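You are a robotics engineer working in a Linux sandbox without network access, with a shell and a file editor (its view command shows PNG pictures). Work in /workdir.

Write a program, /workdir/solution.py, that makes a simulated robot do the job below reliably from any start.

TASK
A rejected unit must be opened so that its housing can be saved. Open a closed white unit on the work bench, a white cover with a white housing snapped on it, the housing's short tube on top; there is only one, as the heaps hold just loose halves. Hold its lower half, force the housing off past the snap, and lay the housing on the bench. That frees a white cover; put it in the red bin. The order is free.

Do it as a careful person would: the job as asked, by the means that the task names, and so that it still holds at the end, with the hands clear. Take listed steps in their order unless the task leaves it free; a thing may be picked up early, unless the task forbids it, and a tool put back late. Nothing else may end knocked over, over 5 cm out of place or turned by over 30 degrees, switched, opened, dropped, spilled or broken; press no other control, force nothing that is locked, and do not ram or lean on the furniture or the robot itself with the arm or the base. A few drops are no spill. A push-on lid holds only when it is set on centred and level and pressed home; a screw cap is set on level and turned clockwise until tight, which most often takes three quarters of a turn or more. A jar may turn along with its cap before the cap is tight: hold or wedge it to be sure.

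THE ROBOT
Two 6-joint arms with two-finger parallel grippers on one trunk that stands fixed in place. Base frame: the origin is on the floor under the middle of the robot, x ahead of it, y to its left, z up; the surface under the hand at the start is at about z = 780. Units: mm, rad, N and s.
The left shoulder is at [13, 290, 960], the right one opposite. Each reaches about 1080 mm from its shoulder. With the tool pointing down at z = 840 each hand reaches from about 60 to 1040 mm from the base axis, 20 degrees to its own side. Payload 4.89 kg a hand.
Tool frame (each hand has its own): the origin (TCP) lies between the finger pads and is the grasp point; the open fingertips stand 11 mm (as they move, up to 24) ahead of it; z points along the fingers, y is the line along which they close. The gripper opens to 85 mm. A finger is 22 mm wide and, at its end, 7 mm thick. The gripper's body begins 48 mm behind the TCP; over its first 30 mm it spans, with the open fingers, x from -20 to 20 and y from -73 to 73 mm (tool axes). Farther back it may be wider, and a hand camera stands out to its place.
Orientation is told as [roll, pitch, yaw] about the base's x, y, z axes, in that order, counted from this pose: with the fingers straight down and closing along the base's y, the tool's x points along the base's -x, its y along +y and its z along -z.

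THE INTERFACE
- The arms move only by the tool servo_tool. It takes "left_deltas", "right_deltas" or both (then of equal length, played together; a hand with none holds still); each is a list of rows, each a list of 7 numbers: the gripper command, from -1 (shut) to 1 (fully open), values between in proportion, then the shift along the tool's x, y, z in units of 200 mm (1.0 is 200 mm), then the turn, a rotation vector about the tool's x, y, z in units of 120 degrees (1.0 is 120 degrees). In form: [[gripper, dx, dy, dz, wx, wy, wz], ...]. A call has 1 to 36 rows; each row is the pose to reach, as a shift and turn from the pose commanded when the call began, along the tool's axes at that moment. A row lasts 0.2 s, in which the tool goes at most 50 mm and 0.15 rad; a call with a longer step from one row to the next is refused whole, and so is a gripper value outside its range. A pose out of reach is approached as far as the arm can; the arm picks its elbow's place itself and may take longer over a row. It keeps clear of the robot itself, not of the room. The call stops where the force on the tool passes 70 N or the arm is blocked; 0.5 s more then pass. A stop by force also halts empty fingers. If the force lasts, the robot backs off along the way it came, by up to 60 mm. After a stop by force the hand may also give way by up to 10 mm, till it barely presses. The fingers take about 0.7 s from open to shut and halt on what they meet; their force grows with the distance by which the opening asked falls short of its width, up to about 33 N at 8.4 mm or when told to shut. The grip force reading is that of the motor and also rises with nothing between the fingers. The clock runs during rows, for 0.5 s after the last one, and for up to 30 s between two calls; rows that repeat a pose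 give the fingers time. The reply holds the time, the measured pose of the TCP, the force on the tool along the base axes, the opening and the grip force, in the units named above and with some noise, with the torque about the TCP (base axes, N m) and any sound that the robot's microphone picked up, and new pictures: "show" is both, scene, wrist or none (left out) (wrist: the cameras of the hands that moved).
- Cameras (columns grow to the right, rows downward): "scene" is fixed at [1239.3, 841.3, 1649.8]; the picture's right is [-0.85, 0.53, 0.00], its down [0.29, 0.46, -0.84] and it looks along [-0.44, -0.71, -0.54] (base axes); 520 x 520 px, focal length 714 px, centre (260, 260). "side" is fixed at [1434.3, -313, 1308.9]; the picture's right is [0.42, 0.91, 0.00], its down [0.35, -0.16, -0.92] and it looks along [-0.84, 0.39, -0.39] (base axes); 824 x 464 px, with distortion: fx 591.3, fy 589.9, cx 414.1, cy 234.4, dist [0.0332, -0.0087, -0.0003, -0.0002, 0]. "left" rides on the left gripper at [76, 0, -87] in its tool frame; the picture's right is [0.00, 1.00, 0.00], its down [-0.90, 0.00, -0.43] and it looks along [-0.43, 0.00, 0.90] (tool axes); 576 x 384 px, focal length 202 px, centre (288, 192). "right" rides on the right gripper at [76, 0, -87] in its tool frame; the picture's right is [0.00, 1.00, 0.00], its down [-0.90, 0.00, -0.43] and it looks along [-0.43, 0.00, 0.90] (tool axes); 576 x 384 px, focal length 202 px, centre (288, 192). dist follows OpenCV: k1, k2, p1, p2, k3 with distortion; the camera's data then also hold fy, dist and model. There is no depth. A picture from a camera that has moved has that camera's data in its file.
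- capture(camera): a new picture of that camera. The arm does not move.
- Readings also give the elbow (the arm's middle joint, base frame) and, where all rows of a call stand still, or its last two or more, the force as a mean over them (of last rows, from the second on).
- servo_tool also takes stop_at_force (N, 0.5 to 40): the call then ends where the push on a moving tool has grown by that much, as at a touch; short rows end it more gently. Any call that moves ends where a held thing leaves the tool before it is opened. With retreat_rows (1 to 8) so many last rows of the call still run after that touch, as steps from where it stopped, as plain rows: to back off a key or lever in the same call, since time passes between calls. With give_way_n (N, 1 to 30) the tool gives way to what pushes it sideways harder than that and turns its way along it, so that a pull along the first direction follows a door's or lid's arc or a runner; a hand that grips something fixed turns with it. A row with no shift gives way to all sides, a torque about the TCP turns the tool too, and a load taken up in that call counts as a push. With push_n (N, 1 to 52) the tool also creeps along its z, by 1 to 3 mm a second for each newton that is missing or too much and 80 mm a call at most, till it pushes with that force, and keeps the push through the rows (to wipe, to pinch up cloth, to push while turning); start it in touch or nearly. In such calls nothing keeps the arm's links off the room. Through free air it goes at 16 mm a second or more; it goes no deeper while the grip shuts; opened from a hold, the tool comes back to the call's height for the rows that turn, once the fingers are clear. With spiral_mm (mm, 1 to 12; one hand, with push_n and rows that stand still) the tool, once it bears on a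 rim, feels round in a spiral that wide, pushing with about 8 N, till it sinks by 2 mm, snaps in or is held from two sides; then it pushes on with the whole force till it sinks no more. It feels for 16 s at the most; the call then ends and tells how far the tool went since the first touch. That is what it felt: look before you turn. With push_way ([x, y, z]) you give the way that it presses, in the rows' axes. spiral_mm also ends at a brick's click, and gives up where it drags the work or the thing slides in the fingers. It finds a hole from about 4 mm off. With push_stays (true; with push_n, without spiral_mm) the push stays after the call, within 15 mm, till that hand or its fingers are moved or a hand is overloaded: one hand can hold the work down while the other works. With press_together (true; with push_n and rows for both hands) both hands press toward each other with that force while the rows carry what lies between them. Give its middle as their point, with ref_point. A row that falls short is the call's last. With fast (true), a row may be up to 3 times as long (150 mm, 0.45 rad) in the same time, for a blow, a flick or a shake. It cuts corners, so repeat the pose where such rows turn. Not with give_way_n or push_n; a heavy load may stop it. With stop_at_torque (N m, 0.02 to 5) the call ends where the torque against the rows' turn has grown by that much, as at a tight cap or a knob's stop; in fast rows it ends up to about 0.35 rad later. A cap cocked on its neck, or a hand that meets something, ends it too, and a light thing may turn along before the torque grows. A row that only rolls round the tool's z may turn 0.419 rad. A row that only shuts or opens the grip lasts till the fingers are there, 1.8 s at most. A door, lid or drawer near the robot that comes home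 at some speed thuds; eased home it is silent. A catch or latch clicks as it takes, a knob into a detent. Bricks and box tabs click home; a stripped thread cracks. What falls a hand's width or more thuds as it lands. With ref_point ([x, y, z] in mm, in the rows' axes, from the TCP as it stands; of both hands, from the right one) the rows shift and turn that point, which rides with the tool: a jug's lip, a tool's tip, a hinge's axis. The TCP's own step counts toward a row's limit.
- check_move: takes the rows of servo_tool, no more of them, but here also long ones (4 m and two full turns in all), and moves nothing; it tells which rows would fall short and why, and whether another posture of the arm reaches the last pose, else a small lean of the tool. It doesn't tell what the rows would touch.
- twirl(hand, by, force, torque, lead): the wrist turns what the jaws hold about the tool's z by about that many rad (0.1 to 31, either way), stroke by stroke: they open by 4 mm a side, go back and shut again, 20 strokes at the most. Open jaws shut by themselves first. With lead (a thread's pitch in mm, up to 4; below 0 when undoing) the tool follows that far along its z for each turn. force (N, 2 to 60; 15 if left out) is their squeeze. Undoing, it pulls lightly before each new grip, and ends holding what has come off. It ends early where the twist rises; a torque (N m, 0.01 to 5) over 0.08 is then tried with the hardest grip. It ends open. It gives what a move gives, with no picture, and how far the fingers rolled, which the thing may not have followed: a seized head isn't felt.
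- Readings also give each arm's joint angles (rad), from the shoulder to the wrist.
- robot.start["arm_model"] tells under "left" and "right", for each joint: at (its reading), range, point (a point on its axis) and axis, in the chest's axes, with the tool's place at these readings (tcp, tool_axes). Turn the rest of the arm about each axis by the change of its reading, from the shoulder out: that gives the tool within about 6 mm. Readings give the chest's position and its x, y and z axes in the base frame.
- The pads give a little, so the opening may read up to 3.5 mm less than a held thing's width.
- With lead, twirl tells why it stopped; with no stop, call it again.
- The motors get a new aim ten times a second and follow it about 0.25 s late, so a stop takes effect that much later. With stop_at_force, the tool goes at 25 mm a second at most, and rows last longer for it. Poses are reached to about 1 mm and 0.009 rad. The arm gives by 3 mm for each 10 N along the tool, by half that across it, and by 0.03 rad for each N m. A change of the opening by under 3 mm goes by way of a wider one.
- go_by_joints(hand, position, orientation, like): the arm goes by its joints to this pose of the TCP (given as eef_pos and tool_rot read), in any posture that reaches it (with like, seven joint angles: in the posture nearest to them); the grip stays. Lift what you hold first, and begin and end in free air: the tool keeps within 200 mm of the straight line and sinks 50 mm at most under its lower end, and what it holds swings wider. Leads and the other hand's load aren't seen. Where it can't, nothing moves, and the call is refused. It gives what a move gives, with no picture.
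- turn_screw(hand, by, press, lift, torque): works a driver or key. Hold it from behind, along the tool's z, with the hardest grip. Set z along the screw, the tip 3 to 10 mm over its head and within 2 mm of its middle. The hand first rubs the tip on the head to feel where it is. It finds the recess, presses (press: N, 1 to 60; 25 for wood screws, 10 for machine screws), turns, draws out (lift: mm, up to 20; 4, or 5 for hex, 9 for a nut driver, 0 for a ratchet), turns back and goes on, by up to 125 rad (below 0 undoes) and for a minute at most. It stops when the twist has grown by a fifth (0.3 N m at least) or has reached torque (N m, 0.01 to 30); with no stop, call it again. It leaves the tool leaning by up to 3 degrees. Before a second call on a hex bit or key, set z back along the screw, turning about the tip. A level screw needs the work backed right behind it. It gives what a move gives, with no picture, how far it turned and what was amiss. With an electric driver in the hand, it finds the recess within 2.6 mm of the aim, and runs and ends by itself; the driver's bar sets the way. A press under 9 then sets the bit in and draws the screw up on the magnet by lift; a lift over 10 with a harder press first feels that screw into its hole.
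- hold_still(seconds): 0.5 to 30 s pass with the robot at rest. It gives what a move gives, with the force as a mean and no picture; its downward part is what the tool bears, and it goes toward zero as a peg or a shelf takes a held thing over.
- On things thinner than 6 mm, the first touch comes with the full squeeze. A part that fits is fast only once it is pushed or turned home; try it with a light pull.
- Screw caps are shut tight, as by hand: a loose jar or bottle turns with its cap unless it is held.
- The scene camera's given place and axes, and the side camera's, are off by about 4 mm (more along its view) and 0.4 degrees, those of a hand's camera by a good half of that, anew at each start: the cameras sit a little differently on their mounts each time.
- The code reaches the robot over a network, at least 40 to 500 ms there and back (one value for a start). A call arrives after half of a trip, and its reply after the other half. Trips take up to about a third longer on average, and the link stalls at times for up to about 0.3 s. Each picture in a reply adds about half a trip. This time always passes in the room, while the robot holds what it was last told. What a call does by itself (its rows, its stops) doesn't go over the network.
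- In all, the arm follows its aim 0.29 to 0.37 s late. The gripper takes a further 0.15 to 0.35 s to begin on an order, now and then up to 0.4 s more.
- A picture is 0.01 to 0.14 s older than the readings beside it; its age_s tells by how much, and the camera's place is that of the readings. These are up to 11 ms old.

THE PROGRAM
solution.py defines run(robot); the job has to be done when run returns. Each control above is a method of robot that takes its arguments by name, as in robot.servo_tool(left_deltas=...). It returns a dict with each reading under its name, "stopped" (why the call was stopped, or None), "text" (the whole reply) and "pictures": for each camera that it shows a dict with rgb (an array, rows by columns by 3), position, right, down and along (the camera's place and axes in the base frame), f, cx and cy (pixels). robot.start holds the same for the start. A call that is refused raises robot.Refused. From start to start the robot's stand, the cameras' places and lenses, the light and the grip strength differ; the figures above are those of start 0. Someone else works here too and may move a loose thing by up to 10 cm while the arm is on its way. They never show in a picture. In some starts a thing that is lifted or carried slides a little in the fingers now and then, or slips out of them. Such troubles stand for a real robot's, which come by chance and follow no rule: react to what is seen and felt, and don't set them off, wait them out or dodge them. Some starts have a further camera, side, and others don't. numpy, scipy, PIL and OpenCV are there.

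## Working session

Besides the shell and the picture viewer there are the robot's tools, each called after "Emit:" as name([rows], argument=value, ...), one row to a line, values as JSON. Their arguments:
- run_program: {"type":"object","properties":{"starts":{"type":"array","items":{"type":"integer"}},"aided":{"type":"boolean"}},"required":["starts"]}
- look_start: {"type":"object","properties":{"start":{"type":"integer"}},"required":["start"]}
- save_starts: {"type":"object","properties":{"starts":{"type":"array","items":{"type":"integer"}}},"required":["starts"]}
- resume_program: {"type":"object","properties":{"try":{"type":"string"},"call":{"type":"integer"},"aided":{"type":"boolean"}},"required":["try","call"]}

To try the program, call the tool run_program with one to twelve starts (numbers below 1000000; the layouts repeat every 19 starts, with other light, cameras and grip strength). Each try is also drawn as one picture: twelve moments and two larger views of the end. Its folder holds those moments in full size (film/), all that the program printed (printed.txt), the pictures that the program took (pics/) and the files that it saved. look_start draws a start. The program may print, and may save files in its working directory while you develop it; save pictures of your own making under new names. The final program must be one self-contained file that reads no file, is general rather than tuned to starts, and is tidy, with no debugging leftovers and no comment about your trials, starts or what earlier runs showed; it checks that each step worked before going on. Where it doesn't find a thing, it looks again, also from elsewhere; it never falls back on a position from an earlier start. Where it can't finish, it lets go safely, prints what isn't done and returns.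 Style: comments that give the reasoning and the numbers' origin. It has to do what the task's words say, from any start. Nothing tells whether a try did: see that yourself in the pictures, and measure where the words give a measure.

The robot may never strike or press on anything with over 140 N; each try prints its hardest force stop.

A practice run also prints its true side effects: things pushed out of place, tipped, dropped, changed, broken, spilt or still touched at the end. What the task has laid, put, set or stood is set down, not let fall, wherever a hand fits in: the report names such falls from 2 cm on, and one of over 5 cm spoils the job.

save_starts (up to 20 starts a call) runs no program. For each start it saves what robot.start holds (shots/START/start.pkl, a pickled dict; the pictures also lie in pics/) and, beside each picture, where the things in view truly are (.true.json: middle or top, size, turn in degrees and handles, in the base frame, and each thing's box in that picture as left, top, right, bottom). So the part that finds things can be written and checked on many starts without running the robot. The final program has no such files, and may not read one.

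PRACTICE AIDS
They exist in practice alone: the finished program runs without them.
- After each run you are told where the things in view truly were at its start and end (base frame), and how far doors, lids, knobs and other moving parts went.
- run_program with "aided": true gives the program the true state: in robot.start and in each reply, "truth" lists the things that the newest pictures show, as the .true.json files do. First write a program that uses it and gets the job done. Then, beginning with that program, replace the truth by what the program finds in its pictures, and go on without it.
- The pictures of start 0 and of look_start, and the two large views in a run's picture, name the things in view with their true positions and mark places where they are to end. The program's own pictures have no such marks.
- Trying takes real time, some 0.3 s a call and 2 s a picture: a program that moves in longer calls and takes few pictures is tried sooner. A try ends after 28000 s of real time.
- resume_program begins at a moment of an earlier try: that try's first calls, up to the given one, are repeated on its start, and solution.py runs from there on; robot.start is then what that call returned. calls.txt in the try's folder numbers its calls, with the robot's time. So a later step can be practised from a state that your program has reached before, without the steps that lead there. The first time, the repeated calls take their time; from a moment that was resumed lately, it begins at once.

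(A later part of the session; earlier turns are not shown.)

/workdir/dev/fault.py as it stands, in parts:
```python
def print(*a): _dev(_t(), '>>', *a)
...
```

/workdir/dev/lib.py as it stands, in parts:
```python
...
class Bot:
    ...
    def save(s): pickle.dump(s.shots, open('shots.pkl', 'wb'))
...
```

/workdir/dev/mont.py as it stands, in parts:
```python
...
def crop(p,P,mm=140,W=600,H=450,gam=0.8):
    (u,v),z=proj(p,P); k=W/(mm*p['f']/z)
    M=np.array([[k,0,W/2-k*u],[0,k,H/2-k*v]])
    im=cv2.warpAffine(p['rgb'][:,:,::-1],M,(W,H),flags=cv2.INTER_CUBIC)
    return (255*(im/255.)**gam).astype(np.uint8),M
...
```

View /workdir/runs/053_start57/film.png

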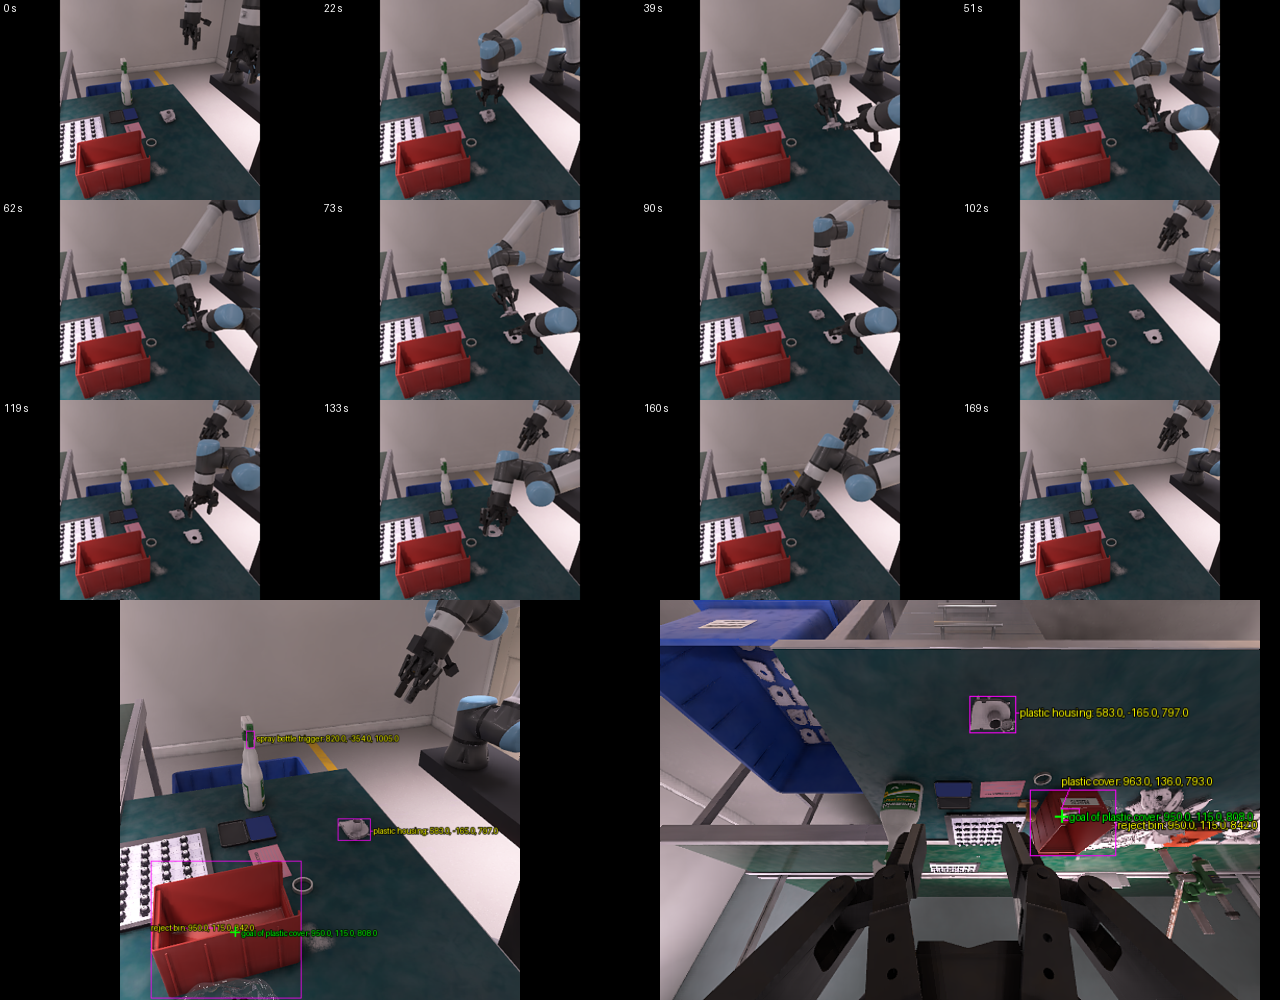

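Emit:
run_program(starts=[67,68,69,70,71,72,73,74,75,76,77,78], aided=false)

```text
start 67: the program ran to its end; ended at 130 s after 74 calls; force stops 0; side effects: none; picture: runs/054_start67/film.png
truly, at the start (base frame, mm): plastic cover middle [591.0, -157.0, 789.0], turned -89.0 degrees; reject bin middle [900.0, 115.0, 842.0], turned -90.0 degrees; spray bottle trigger middle [770.0, -354.0, 1005.0], turned to -0.0 degrees (shut 0.0, open 20.0); spray bottle middle [770.0, -390.0, 915.0], turned -90.0 degrees; plastic housing middle [595.0, -147.0, 814.0], turned -89.0 degrees; empty tape core middle [730.0, 0.0, 785.0], turned -90.0 degrees
truly, at the end (base frame, mm): plastic cover middle [919.0, 111.0, 794.0], turned 78.0 degrees; reject bin middle [900.0, 115.0, 842.0], turned -90.0 degrees; spray bottle trigger middle [770.0, -354.0, 1005.0], turned to -0.0 degrees (shut 0.0, open 20.0); plastic housing middle [576.0, -111.0, 797.0], turned -91.0 degrees; spray bottle middle [770.0, -390.0, 915.0], turned -90.0 degrees
truly, parts that move: spray bottle trigger turns from 0 (shut) to 20 (open) degrees: -0 at the start, -0 to -0 on the way, -0 at the end; ink pad lid turns from 180 (shut) to 0 (open) degrees: -0 at the start, -0 to -0 on the way, -0 at the end
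Done: housing on the bench, cover in the red bin.

start 68: the program ran to its end; ended at 130 s after 75 calls; force stops 0; side effects: none; picture: runs/054_start68/film.png
truly, at the start (base frame, mm): plastic cover middle [541.0, -157.0, 789.0], turned -89.0 degrees; reject bin middle [850.0, 115.0, 842.0], turned -90.0 degrees; spray bottle trigger middle [720.0, -353.0, 1005.0], turned to -0.0 degrees (shut 0.0, open 20.0); spray bottle middle [720.0, -390.0, 915.0], turned -90.0 degrees; plastic housing middle [545.0, -147.0, 814.0], turned -89.0 degrees; empty tape core middle [680.0, 0.0, 785.0], turned -90.0 degrees; plastic cover middle [755.0, 367.0, 805.0], turned -71.0 degrees; ink pad middle [729.0, -250.0, 784.0], turned -90.0 degrees
truly, at the end (base frame, mm): plastic cover middle [868.0, 118.0, 794.0], turned 76.0 degrees; reject bin middle [850.0, 115.0, 842.0], turned -90.0 degrees; spray bottle trigger middle [720.0, -353.0, 1005.0], turned to -0.0 degrees (shut 0.0, open 20.0); plastic housing middle [506.0, -134.0, 797.0], turned -89.0 degrees; spray bottle middle [720.0, -390.0, 915.0], turned -90.0 degrees
truly, parts that move: spray bottle trigger turns from 0 (shut) to 20 (open) degrees: -0 at the start, -0 to -0 on the way, -0 at the end; ink pad lid turns from 180 (shut) to 0 (open) degrees: -0 at the start, -0 to -0 on the way, -0 at the end
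Done: housing on the bench, cover in the red bin.

start 69: the program ran to its end; ended at 257 s after 157 calls; force stops 0; side effects: tape ring was pushed out of place; picture: runs/054_start69/film.png
truly, at the start (base frame, mm): plastic cover middle [591.0, -157.0, 789.0], turned -89.0 degrees; reject bin middle [900.0, 115.0, 842.0], turned -90.0 degrees; spray bottle trigger middle [770.0, -353.0, 1005.0], turned to -0.0 degrees (shut 0.0, open 20.0); plastic housing middle [595.0, -147.0, 814.0], turned -89.0 degrees; spray bottle middle [770.0, -390.0, 915.0], turned -90.0 degrees
truly, at the end (base frame, mm): plastic cover middle [914.0, 135.0, 793.0], turned -86.0 degrees; reject bin middle [900.0, 115.0, 842.0], turned -90.0 degrees; spray bottle trigger middle [770.0, -353.0, 1005.0], turned to -0.0 degrees (shut 0.0, open 20.0); plastic housing middle [583.0, -166.0, 797.0], turned -89.0 degrees; spray bottle middle [770.0, -390.0, 915.0], turned -90.0 degrees
truly, parts that move: spray bottle trigger turns from 0 (shut) to 20 (open) degrees: -0 at the start, -0 to -0 on the way, -0 at the end; ink pad lid turns from 180 (shut) to 0 (open) degrees: -0 at the start, -0 to -0 on the way, -0 at the end
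Setback: the cover slipped out of the left hand
Setback: there was no room to take the cover; it has been slid into the open
Done: housing on the bench, cover in the red bin.

start 70: the program ran to its end; ended at 126 s after 75 calls; force stops 0; side effects: none; picture: runs/054_start70/film.png
truly, at the start (base frame, mm): plastic cover middle [541.0, -157.0, 789.0], turned -89.0 degrees; reject bin middle [850.0, 115.0, 842.0], turned -90.0 degrees; spray bottle trigger middle [720.0, -353.0, 1005.0], turned to -0.0 degrees (shut 0.0, open 20.0); plastic cover middle [755.0, 367.0, 805.0], turned -71.0 degrees; plastic housing middle [545.0, -147.0, 814.0], turned -89.0 degrees; plastic cover middle [831.0, 435.0, 854.0], turned 115.0 degrees; plastic cover middle [800.0, 366.0, 809.0], turned -25.0 degrees
truly, at the end (base frame, mm): plastic cover middle [869.0, 105.0, 794.0], turned 82.0 degrees; reject bin middle [850.0, 115.0, 842.0], turned -90.0 degrees; spray bottle trigger middle [720.0, -353.0, 1005.0], turned to -0.0 degrees (shut 0.0, open 20.0); plastic housing middle [531.0, -113.0, 797.0], turned -90.0 degrees; spray bottle middle [720.0, -390.0, 915.0], turned -90.0 degrees
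truly, parts that move: spray bottle trigger turns from 0 (shut) to 20 (open) degrees: -0 at the start, -0 to -0 on the way, -0 at the end; ink pad lid turns from 180 (shut) to 0 (open) degrees: -0 at the start, -0 to -0 on the way, -0 at the end
Done: housing on the bench, cover in the red bin.

start 71: the program ran to its end; ended at 128 s after 77 calls; force stops 0; side effects: none; picture: runs/054_start71/film.png
truly, at the start (base frame, mm): plastic cover middle [591.0, -157.0, 789.0], turned -89.0 degrees; reject bin middle [900.0, 115.0, 842.0], turned -90.0 degrees; spray bottle trigger middle [770.0, -353.0, 1005.0], turned to -0.0 degrees (shut 0.0, open 20.0); plastic housing middle [595.0, -147.0, 814.0], turned -89.0 degrees; spray bottle middle [770.0, -390.0, 915.0], turned -90.0 degrees; ink pad middle [779.0, -250.0, 784.0], turned -90.0 degrees; lot card middle [785.0, -105.0, 781.0], turned -87.0 degrees; empty tape core middle [730.0, 0.0, 785.0], turned -90.0 degrees
truly, at the end (base frame, mm): plastic cover middle [921.0, 112.0, 794.0], turned 82.0 degrees; reject bin middle [900.0, 115.0, 842.0], turned -90.0 degrees; spray bottle trigger middle [770.0, -353.0, 1005.0], turned to -0.0 degrees (shut 0.0, open 20.0); plastic housing middle [583.0, -113.0, 797.0], turned -90.0 degrees; spray bottle middle [770.0, -390.0, 915.0], turned -90.0 degrees
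truly, parts that move: spray bottle trigger turns from 0 (shut) to 20 (open) degrees: -0 at the start, -0 to -0 on the way, -0 at the end; ink pad lid turns from 180 (shut) to 0 (open) degrees: -0 at the start, -0 to -0 on the way, -0 at the end
Done: housing on the bench, cover in the red bin.

start 72: the program ran to its end; ended at 126 s after 73 calls; force stops 0; side effects: none; picture: runs/054_start72/film.png
truly, at the start (base frame, mm): plastic cover middle [541.0, -157.0, 789.0], turned -89.0 degrees; reject bin middle [850.0, 115.0, 842.0], turned -90.0 degrees; spray bottle trigger middle [720.0, -353.0, 1005.0], turned to -0.0 degrees (shut 0.0, open 20.0); spray bottle middle [720.0, -390.0, 915.0], turned -90.0 degrees; plastic housing middle [545.0, -147.0, 814.0], turned -89.0 degrees; ink pad middle [729.0, -250.0, 784.0], turned -90.0 degrees; lot card middle [735.0, -105.0, 781.0], turned -87.0 degrees; ink pad lid middle [803.0, -250.0, 783.0], turned to -0.0 degrees (shut 180.0, open 0.0); empty tape core middle [680.0, 0.0, 785.0], turned -90.0 degrees; plastic cover middle [755.0, 367.0, 805.0], turned -71.0 degrees; rubber stamp middle [800.0, -10.0, 819.0], turned -90.0 degrees
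truly, at the end (base frame, mm): plastic cover middle [872.0, 111.0, 794.0], turned 85.0 degrees; reject bin middle [850.0, 115.0, 842.0], turned -90.0 degrees; spray bottle trigger middle [720.0, -353.0, 1005.0], turned to -0.0 degrees (shut 0.0, open 20.0); plastic housing middle [526.0, -112.0, 797.0], turned -89.0 degrees; spray bottle middle [720.0, -390.0, 915.0], turned -90.0 degrees
truly, parts that move: spray bottle trigger turns from 0 (shut) to 20 (open) degrees: -0 at the start, -0 to -0 on the way, -0 at the end; ink pad lid turns from 180 (shut) to 0 (open) degrees: -0 at the start, -0 to -0 on the way, -0 at the end; top bench drawer unit drawer slides from 0 (shut) to 455 (open) mm: 0 at the start, 0 to 0 on the way, 0 at the end
Done: housing on the bench, cover in the red bin.

start 73: the program ran to its end; ended at 200 s after 111 calls; force stops 0; side effects: none; picture: runs/054_start73/film.png
truly, at the start (base frame, mm): plastic cover middle [541.0, -157.0, 789.0], turned -89.0 degrees; reject bin middle [850.0, 115.0, 842.0], turned -90.0 degrees; spray bottle trigger middle [720.0, -353.0, 1005.0], turned to -0.0 degrees (shut 0.0, open 20.0); spray bottle middle [720.0, -390.0, 915.0], turned -90.0 degrees; plastic housing middle [545.0, -147.0, 814.0], turned -89.0 degrees; ink pad middle [729.0, -250.0, 784.0], turned -90.0 degrees; plastic cover middle [755.0, 367.0, 805.0], turned -71.0 degrees; plastic cover middle [831.0, 435.0, 854.0], turned 115.0 degrees; plastic cover middle [800.0, 366.0, 809.0], turned -25.0 degrees; plastic cover middle [774.0, 431.0, 802.0], turned -127.0 degrees
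truly, at the end (base frame, mm): plastic cover middle [869.0, 136.0, 794.0], turned -87.0 degrees; reject bin middle [850.0, 115.0, 842.0], turned -90.0 degrees; spray bottle trigger middle [720.0, -353.0, 1005.0], turned to -0.0 degrees (shut 0.0, open 20.0); plastic housing middle [527.0, -115.0, 797.0], turned -89.0 degrees; spray bottle middle [720.0, -390.0, 915.0], turned -90.0 degrees
truly, parts that move: spray bottle trigger turns from 0 (shut) to 20 (open) degrees: -0 at the start, -0 to -0 on the way, -0 at the end; ink pad lid turns from 180 (shut) to 0 (open) degrees: -0 at the start, -0 to -0 on the way, -0 at the end
Setback: the cover slipped out of the left hand
Setback: the cover slipped out of the left hand
Done: housing on the bench, cover in the red bin.

start 74: the program ran to its end; ended at 133 s after 72 calls; force stops 0; side effects: none; picture: runs/054_start74/film.png
truly, at the start (base frame, mm): plastic cover middle [541.0, -157.0, 789.0], turned -89.0 degrees; reject bin middle [850.0, 115.0, 842.0], turned -90.0 degrees; spray bottle trigger middle [720.0, -353.0, 1005.0], turned to -0.0 degrees (shut 0.0, open 20.0); plastic housing middle [545.0, -147.0, 814.0], turned -89.0 degrees; spray bottle middle [720.0, -390.0, 915.0], turned -90.0 degrees; empty tape core middle [680.0, 0.0, 785.0], turned -90.0 degrees; ink pad middle [729.0, -250.0, 784.0], turned -90.0 degrees
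truly, at the end (base frame, mm): plastic cover middle [868.0, 113.0, 794.0], turned 83.0 degrees; reject bin middle [850.0, 115.0, 842.0], turned -90.0 degrees; spray bottle trigger middle [720.0, -353.0, 1005.0], turned to -0.0 degrees (shut 0.0, open 20.0); plastic housing middle [528.0, -113.0, 797.0], turned -89.0 degrees; spray bottle middle [720.0, -390.0, 915.0], turned -90.0 degrees
truly, parts that move: spray bottle trigger turns from 0 (shut) to 20 (open) degrees: -0 at the start, -0 to -0 on the way, -0 at the end; ink pad lid turns from 180 (shut) to 0 (open) degrees: -0 at the start, -0 to -0 on the way, -0 at the end
Done: housing on the bench, cover in the red bin.

start 75: the program ran to its end; ended at 147 s after 74 calls; force stops 0; side effects: none; picture: runs/054_start75/film.png
truly, at the start (base frame, mm): plastic cover middle [541.0, -157.0, 789.0], turned -89.0 degrees; reject bin middle [850.0, 115.0, 842.0], turned -90.0 degrees; spray bottle trigger middle [720.0, -353.0, 1005.0], turned to -0.0 degrees (shut 0.0, open 20.0); plastic housing middle [545.0, -147.0, 814.0], turned -89.0 degrees; spray bottle middle [720.0, -390.0, 915.0], turned -90.0 degrees
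truly, at the end (base frame, mm): plastic cover middle [869.0, 113.0, 794.0], turned 83.0 degrees; reject bin middle [850.0, 115.0, 842.0], turned -90.0 degrees; spray bottle trigger middle [720.0, -353.0, 1005.0], turned to -0.0 degrees (shut 0.0, open 20.0); plastic housing middle [530.0, -109.0, 797.0], turned -89.0 degrees; spray bottle middle [720.0, -390.0, 915.0], turned -90.0 degrees
truly, parts that move: spray bottle trigger turns from 0 (shut) to 20 (open) degrees: -0 at the start, -0 to -0 on the way, -0 at the end; ink pad lid turns from 180 (shut) to 0 (open) degrees: -0 at the start, -0 to -0 on the way, -0 at the end
Done: housing on the bench, cover in the red bin.

start 76: the program ran to its end; ended at 359 s after 180 calls; force stops 0; side effects: none; picture: runs/054_start76/film.png
truly, at the start (base frame, mm): plastic cover middle [641.0, -157.0, 789.0], turned -89.0 degrees; reject bin middle [950.0, 115.0, 842.0], turned -90.0 degrees
truly, at the end (base frame, mm): plastic cover middle [962.0, 138.0, 793.0], turned -86.0 degrees; reject bin middle [950.0, 115.0, 842.0], turned -90.0 degrees; plastic housing middle [592.0, -171.0, 797.0], turned -90.0 degrees; spray bottle trigger middle [820.0, -353.0, 1005.0], turned to -0.0 degrees (shut 0.0, open 20.0)
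truly, parts that move: spray bottle trigger turns from 0 (shut) to 20 (open) degrees: -0 at the start, -0 to -0 on the way, -0 at the end; ink pad lid turns from 180 (shut) to 0 (open) degrees: -0 at the start, -0 to -0 on the way, -0 at the end; top bench drawer unit drawer slides from 0 (shut) to 455 (open) mm: 0 at the start, 0 to 0 on the way, 0 at the end
Setback: too little of the tube is left between the pads
Setback: too little of the tube is left between the pads
Done: housing on the bench, cover in the red bin.

start 77: the program ran to its end; ended at 135 s after 75 calls; force stops 0; side effects: none; picture: runs/054_start77/film.png
truly, at the start (base frame, mm): plastic cover middle [591.0, -157.0, 789.0], turned -89.0 degrees; reject bin middle [900.0, 115.0, 842.0], turned -90.0 degrees; spray bottle trigger middle [770.0, -354.0, 1005.0], turned to -0.0 degrees (shut 0.0, open 20.0); spray bottle middle [770.0, -390.0, 915.0], turned -90.0 degrees; plastic housing middle [595.0, -147.0, 814.0], turned -89.0 degrees; ink pad middle [779.0, -250.0, 784.0], turned -90.0 degrees
truly, at the end (base frame, mm): plastic cover middle [920.0, 112.0, 794.0], turned 85.0 degrees; reject bin middle [900.0, 115.0, 842.0], turned -90.0 degrees; spray bottle trigger middle [770.0, -354.0, 1005.0], turned to -0.0 degrees (shut 0.0, open 20.0); plastic housing middle [579.0, -111.0, 797.0], turned -89.0 degrees; spray bottle middle [770.0, -390.0, 915.0], turned -90.0 degrees
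truly, parts that move: spray bottle trigger turns from 0 (shut) to 20 (open) degrees: -0 at the start, -0 to -0 on the way, -0 at the end; ink pad lid turns from 180 (shut) to 0 (open) degrees: -0 at the start, -0 to -0 on the way, -0 at the end; top bench drawer unit drawer slides from 0 (shut) to 455 (open) mm: 0 at the start, 0 to 0 on the way, 0 at the end
Done: housing on the bench, cover in the red bin.

start 78: the program ran to its end; ended at 245 s after 118 calls; force stops 0; side effects: none; picture: runs/054_start78/film.png
truly, at the start (base frame, mm): plastic cover middle [541.0, -157.0, 789.0], turned -89.0 degrees; reject bin middle [850.0, 115.0, 842.0], turned -90.0 degrees; spray bottle trigger middle [720.0, -353.0, 1005.0], turned to -0.0 degrees (shut 0.0, open 20.0); plastic housing middle [545.0, -147.0, 814.0], turned -89.0 degrees; spray bottle middle [720.0, -390.0, 915.0], turned -90.0 degrees; plastic cover middle [755.0, 367.0, 805.0], turned -71.0 degrees; empty tape core middle [680.0, 0.0, 785.0], turned -90.0 degrees
truly, at the end (base frame, mm): plastic cover middle [870.0, 107.0, 794.0], turned 82.0 degrees; reject bin middle [850.0, 115.0, 842.0], turned -90.0 degrees; spray bottle trigger middle [720.0, -353.0, 1005.0], turned to -0.0 degrees (shut 0.0, open 20.0); plastic housing middle [507.0, -111.0, 797.0], turned -91.0 degrees; spray bottle middle [720.0, -390.0, 915.0], turned -90.0 degrees
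truly, parts that move: spray bottle trigger turns from 0 (shut) to 20 (open) degrees: -0 at the start, -0 to -0 on the way, -0 at the end; ink pad lid turns from 180 (shut) to 0 (open) degrees: -0 at the start, -0 to -0 on the way, -0 at the end
Setback: too little of the tube is left between the pads
Done: housing on the bench, cover in the red bin.
```

```bash
cd /workdir; cmp solution.py runs/054_start69/solution.py && echo same; ls runs/054_start69/pics | head -60; ls runs/054_start69/film; sed -n 60,160p runs/054_start69/calls.txt | cut -c1-170
```

```text
same
000_left.json
000_left.png
000_right.json
000_right.png
000_scene.json
000_scene.png
000_side.json
000_side.png
002_left.json
002_left.png
003_right.json
003_right.png
008_right.json
008_right.png
024_left.json
024_left.png
025_right.json
025_right.png
048_right.json
048_right.png
056_right.json
056_right.png
061_right.json
061_right.png
068_left.json
068_left.png
069_right.json
069_right.png
074_left.json
074_left.png
088_left.json
088_left.png
099_left.json
099_left.png
102_left.json
102_left.png
105_left.json
105_left.png
108_left.json
108_left.png
111_left.json
111_left.png
112_right.json
112_right.png
117_left.json
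117_left.png
146_left.json
146_left.png
147_right.json
147_right.png
151_left.json
151_left.png
163_left.json
163_left.png
167_left.json
167_left.png
181_left.json
181_left.png
184_left.json
184_left.png
00_0s.png
01_22s.png
02_41s.png
03_58s.png
04_76s.png
05_94s.png
06_106s.png
07_127s.png
08_157s.png
09_187s.png
10_223s.png
11_257s.png
60 107.8 s servo_tool
61 110.6 s servo_tool
62 111.7 s servo_tool
63 114.0 s servo_tool
64 115.5 s servo_tool
65 115.5 s check_move
66 117.1 s servo_tool
67 118.4 s check_move
68 120.3 s servo_tool
69 120.3 s capture
70 122.5 s check_move
71 126.0 s servo_tool
72 127.1 s servo_tool
73 127.1 s check_move
74 128.7 s servo_tool
75 130.8 s servo_tool
76 130.9 s check_move
77 134.2 s servo_tool
78 134.3 s capture
79 134.7 s check_move
80 136.1 s servo_tool
81 136.1 s capture
82 136.6 s check_move
83 137.9 s servo_tool
84 137.9 s capture
85 142.2 s servo_tool
86 142.2 s capture
87 146.0 s servo_tool
88 148.6 s servo_tool
89 148.6 s capture
90 148.7 s capture
91 157.1 s servo_tool
92 157.2 s check_move
93 161.1 s servo_tool
94 161.2 s capture
95 164.3 s check_move
96 164.4 s check_move
97 164.4 s check_move
98 164.5 s check_move
99 164.6 s check_move
100 164.6 s check_move
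101 164.7 s check_move
102 164.7 s check_move
103 164.8 s check_move
104 164.8 s check_move
105 167.0 s servo_tool
106 170.5 s servo_tool
107 172.4 s servo_tool
108 176.0 s servo_tool
109 178.4 s servo_tool
110 181.5 s servo_tool
111 184.7 s servo_tool
112 184.8 s check_move
113 186.7 s servo_tool
114 188.9 s servo_tool
115 188.9 s check_move
116 190.3 s servo_tool
117 193.9 s servo_tool
118 197.5 s servo_tool
119 197.5 s capture
120 197.7 s capture
121 203.6 s servo_tool
122 203.6 s check_move
123 206.8 s servo_tool
124 206.8 s capture
125 210.2 s check_move
126 211.8 s servo_tool
127 214.5 s servo_tool
128 216.7 s servo_tool
129 218.3 s servo_tool
130 218.3 s check_move
131 219.9 s servo_tool
132 220.9 s check_move
133 222.8 s servo_tool
134 222.9 s capture
135 224.4 s check_move
136 225.6 s servo_tool
137 228.9 s servo_tool
138 229.0 s capture
139 231.0 s servo_tool
140 234.9 s servo_tool
141 238.2 s servo_tool
142 240.0 s servo_tool
143 241.5 s servo_tool
144 241.6 s check_move
145 243.5 s servo_tool
146 245.2 s servo_tool
147 246.8 s servo_tool
148 246.8 s check_move
149 248.8 s servo_tool
150 248.8 s capture
151 249.3 s check_move
152 250.7 s servo_tool
153 250.7 s capture
154 251.2 s check_move
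155 252.5 s servo_tool
156 252.5 s capture
157 256.7 s servo_tool
```

View /workdir/runs/054_start69/film.png

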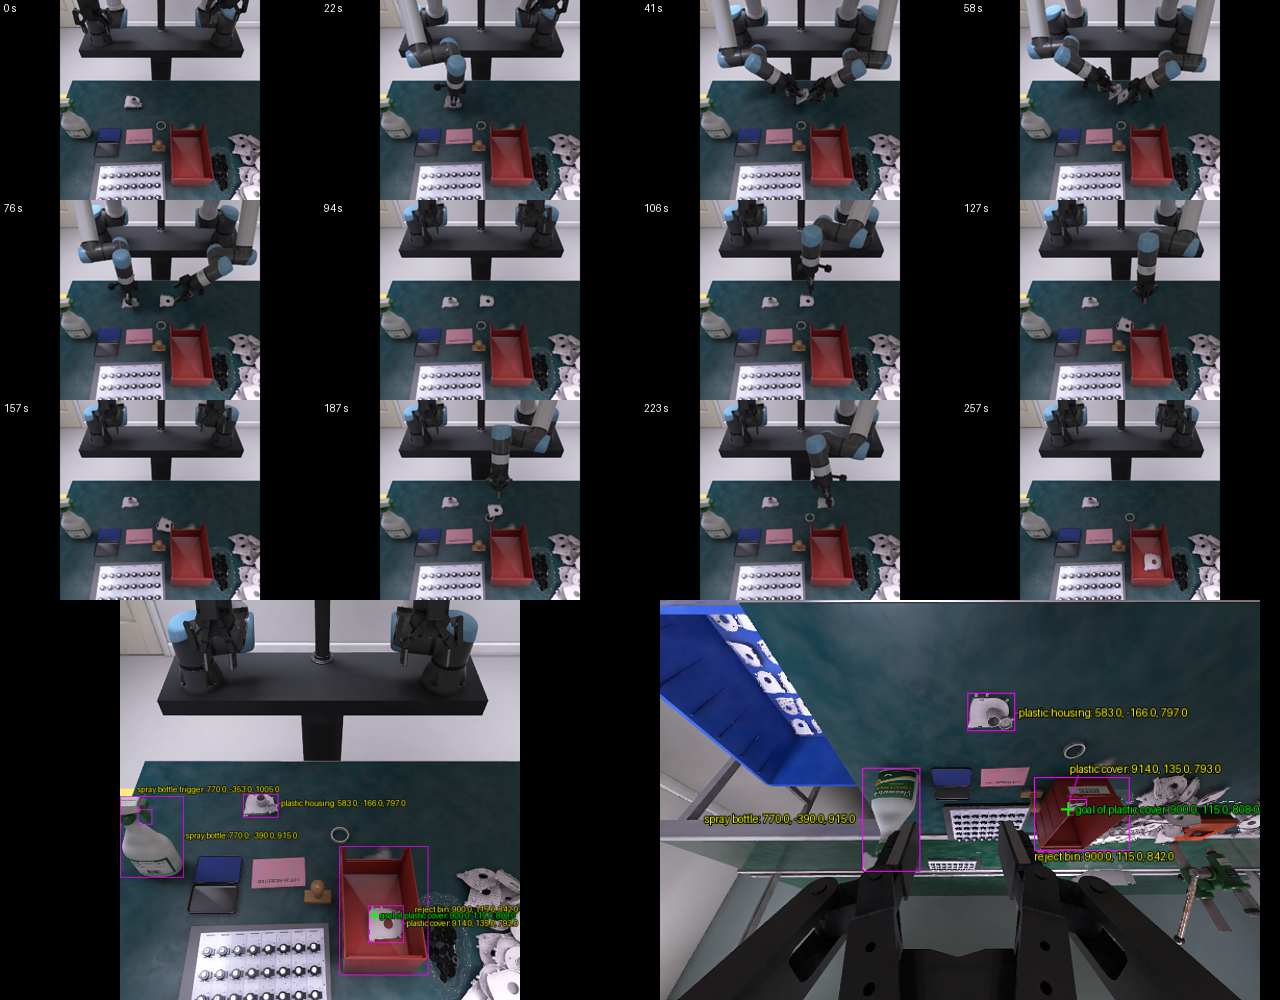

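```bash
cd /workdir; python - <<'E'
from PIL import Image
d='runs/054_start69/'
fs=['film/06_106s.png','film/07_127s.png','film/08_157s.png','film/09_187s.png','film/10_223s.png','film/11_257s.png']
ims=[Image.open(d+f).convert('RGB') for f in fs]; print(ims[0].size)
W=Image.new('RGB',(1280,1100))
for i,im in enumerate(ims):
    W.paste(im.crop((200,230,380,400)).resize((420,397),Image.LANCZOS),((i%3)*425,(i//3)*400))
for i,f in enumerate(['pics/117_left.png','pics/111_left.png','pics/151_left.png']):
    W.paste(Image.open(d+f).convert('RGB').resize((425,283)),(i*425,805))
W.save('v/s69.png')
E
```

```text
(640, 400)
```

View /workdir/v/s69.png

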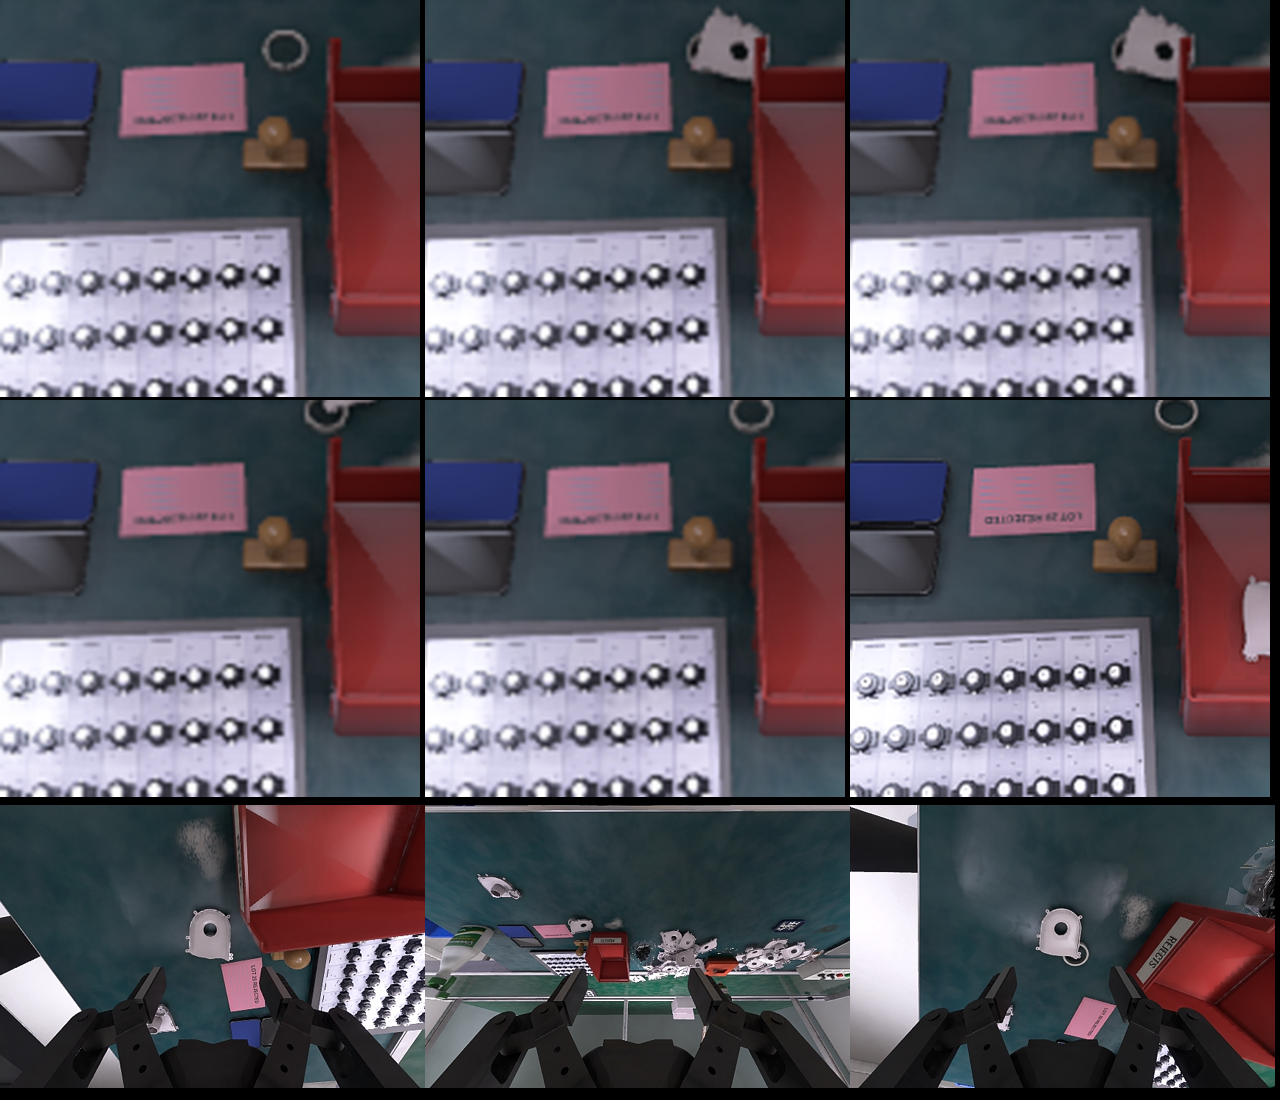

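```bash
cd /workdir; ls runs/054_start76/pics/*.png runs/054_start78/pics/*.png | xargs -n1 basename | tr '\n' ' '; echo; cat dev/dragtest.py | head -60; echo ------; cat dev/chaos.py dev/chaos1.py
```

```text
000_left.png 000_right.png 000_scene.png 000_side.png 002_left.png 003_right.png 008_right.png 023_left.png 024_right.png 027_left.png 028_right.png 044_right.png 057_left.png 058_right.png 063_right.png 077_left.png 079_right.png 081_left.png 082_right.png 097_right.png 109_left.png 110_right.png 116_right.png 129_left.png 130_right.png 153_right.png 160_right.png 164_right.png 170_left.png 171_right.png 173_left.png 178_left.png 190_left.png 195_left.png 209_left.png 212_left.png 215_left.png 000_left.png 000_right.png 000_scene.png 000_side.png 002_left.png 003_right.png 008_right.png 025_left.png 026_right.png 029_left.png 030_right.png 046_right.png 059_left.png 060_right.png 065_right.png 079_left.png 080_right.png 102_right.png 110_right.png 115_right.png 120_left.png 125_left.png 139_left.png 142_left.png 145_left.png 

def run(robot):
    job = Job(robot); job.see_bin()
    home = None
    for a in (90, 270, 30, 210, 140, 320):
        way = 90 * np.array([np.cos(np.radians(a)), np.sin(np.radians(a)), 0])
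        BenchMap.way_out = lambda self, xy, l: way
        try:
            at = job.find(COVER, 'left') if home is None else job.find_again(COVER, 'left', at)
            home = 1; job.fingers('left', 80)
            at = job.hover(COVER, 'left', at); job.drag_clear(at); job.fingers('left', 80)
            at = job.hover(COVER, 'left', shifted(at, way))
        except Setback as e: print(e); home = None
------

def print(*a): _dev(_t(), '>>', *a)
_QUOTA = dict(QUOTA); _rng = np.random.default_rng(); _pl3 = Arms.play; _left = {}
def _chaos(self, paths, touch=None, push=None):
    for h, poses in paths.items():
        ld = self.load.get(h)
        if ld is None or push or len(paths) > 1 or _QUOTA.get(ld.shape.name, 0) <= 0: continue
        if ld.shape is not COVER and 'left' in self.load and gap(self.tool('left'), self.tool('right'))[0] < 70: continue
        if id(ld) not in _left: _left[id(ld)] = [_rng.uniform(*{'cover': (60, 380), 'unit': (30, 220), 'housing': (20, 170)}[ld.shape.name]), ld]
        last = self.tool(h)
        for k, p in enumerate(poses):
            _left[id(ld)][0] -= gap(last, p)[0]; last = p
            if _left[id(ld)][0] < 0:
                _QUOTA[ld.shape.name] -= 1
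                rows = self.rows(h, (list(poses) + [poses[-1]] * 3)[:k + 3])
                for r in rows[k:]: r[0] = 2 * (ld.opening + 8) / 85 - 1
                self.now = self.robot.servo_tool(**{h + '_deltas': rows})
                self.lost[ld.shape] = apply(self.held(h), ld.shape.middle); del self.load[h]
                _dev(_t(), 'DROP', ld.shape.name, self.lost[ld.shape])
                raise Slip('forced')
    return _pl3(self, paths, touch, push)
Arms.play = _chaos

def print(*a): _dev(_t(), '>>', *a)
_QUOTA = dict(cover=3); _rng = np.random.default_rng(); _pl3 = Arms.play; _left = {}
def _chaos(self, paths, touch=None, push=None):
    for h, poses in paths.items():
        ld = self.load.get(h)
        if ld is None or push or len(paths) > 1 or _QUOTA.get(ld.shape.name, 0) <= 0: continue
        if ld.shape is not COVER and 'left' in self.load and gap(self.tool('left'), self.tool('right'))[0] < 70: continue
        if id(ld) not in _left: _left[id(ld)] = [_rng.uniform(*{'cover': (60, 380), 'unit': (30, 220), 'housing': (20, 170)}[ld.shape.name]), ld]
        last = self.tool(h)
        for k, p in enumerate(poses):
            _left[id(ld)][0] -= gap(last, p)[0]; last = p
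            if _left[id(ld)][0] < 0:
                _QUOTA[ld.shape.name] -= 1
                rows = self.rows(h, (list(poses) + [poses[-1]] * 3)[:k + 3])
                for r in rows[k:]: r[0] = 2 * (ld.opening + 8) / 85 - 1
                self.now = self.robot.servo_tool(**{h + '_deltas': rows})
                self.lost[ld.shape] = apply(self.held(h), ld.shape.middle); del self.load[h]
                _dev(_t(), 'DROP', ld.shape.name, self.lost[ld.shape])
                raise Slip('forced')
    return _pl3(self, paths, touch, push)
Arms.play = _chaos
```

```bash
cd /workdir; python - <<'E'
from PIL import Image, ImageDraw
fs=[('76','024_right'),('76','028_right'),('76','044_right'),('76','079_right'),('76','082_right'),('76','097_right'),('76','130_right'),('78','026_right'),('78','030_right'),('78','046_right'),('78','080_right'),('77',None)]
import glob
W=Image.new('RGB',(1400,1050))
for i,(s,f) in enumerate(fs):
    p=f'runs/054_start{s}/pics/{f}.png' if f else sorted(glob.glob(f'runs/054_start{s}/pics/02*_right.png'))[0]
    im=Image.open(p).convert('RGB').crop((208,130,368,290)).resize((345,345),Image.LANCZOS)
    ImageDraw.Draw(im).text((4,4),s+' '+p.split('/')[-1],fill='yellow')
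    W.paste(im,((i%4)*350,(i//4)*350))
W.save('v/s76.png')
E
```

```text
(no output)
```

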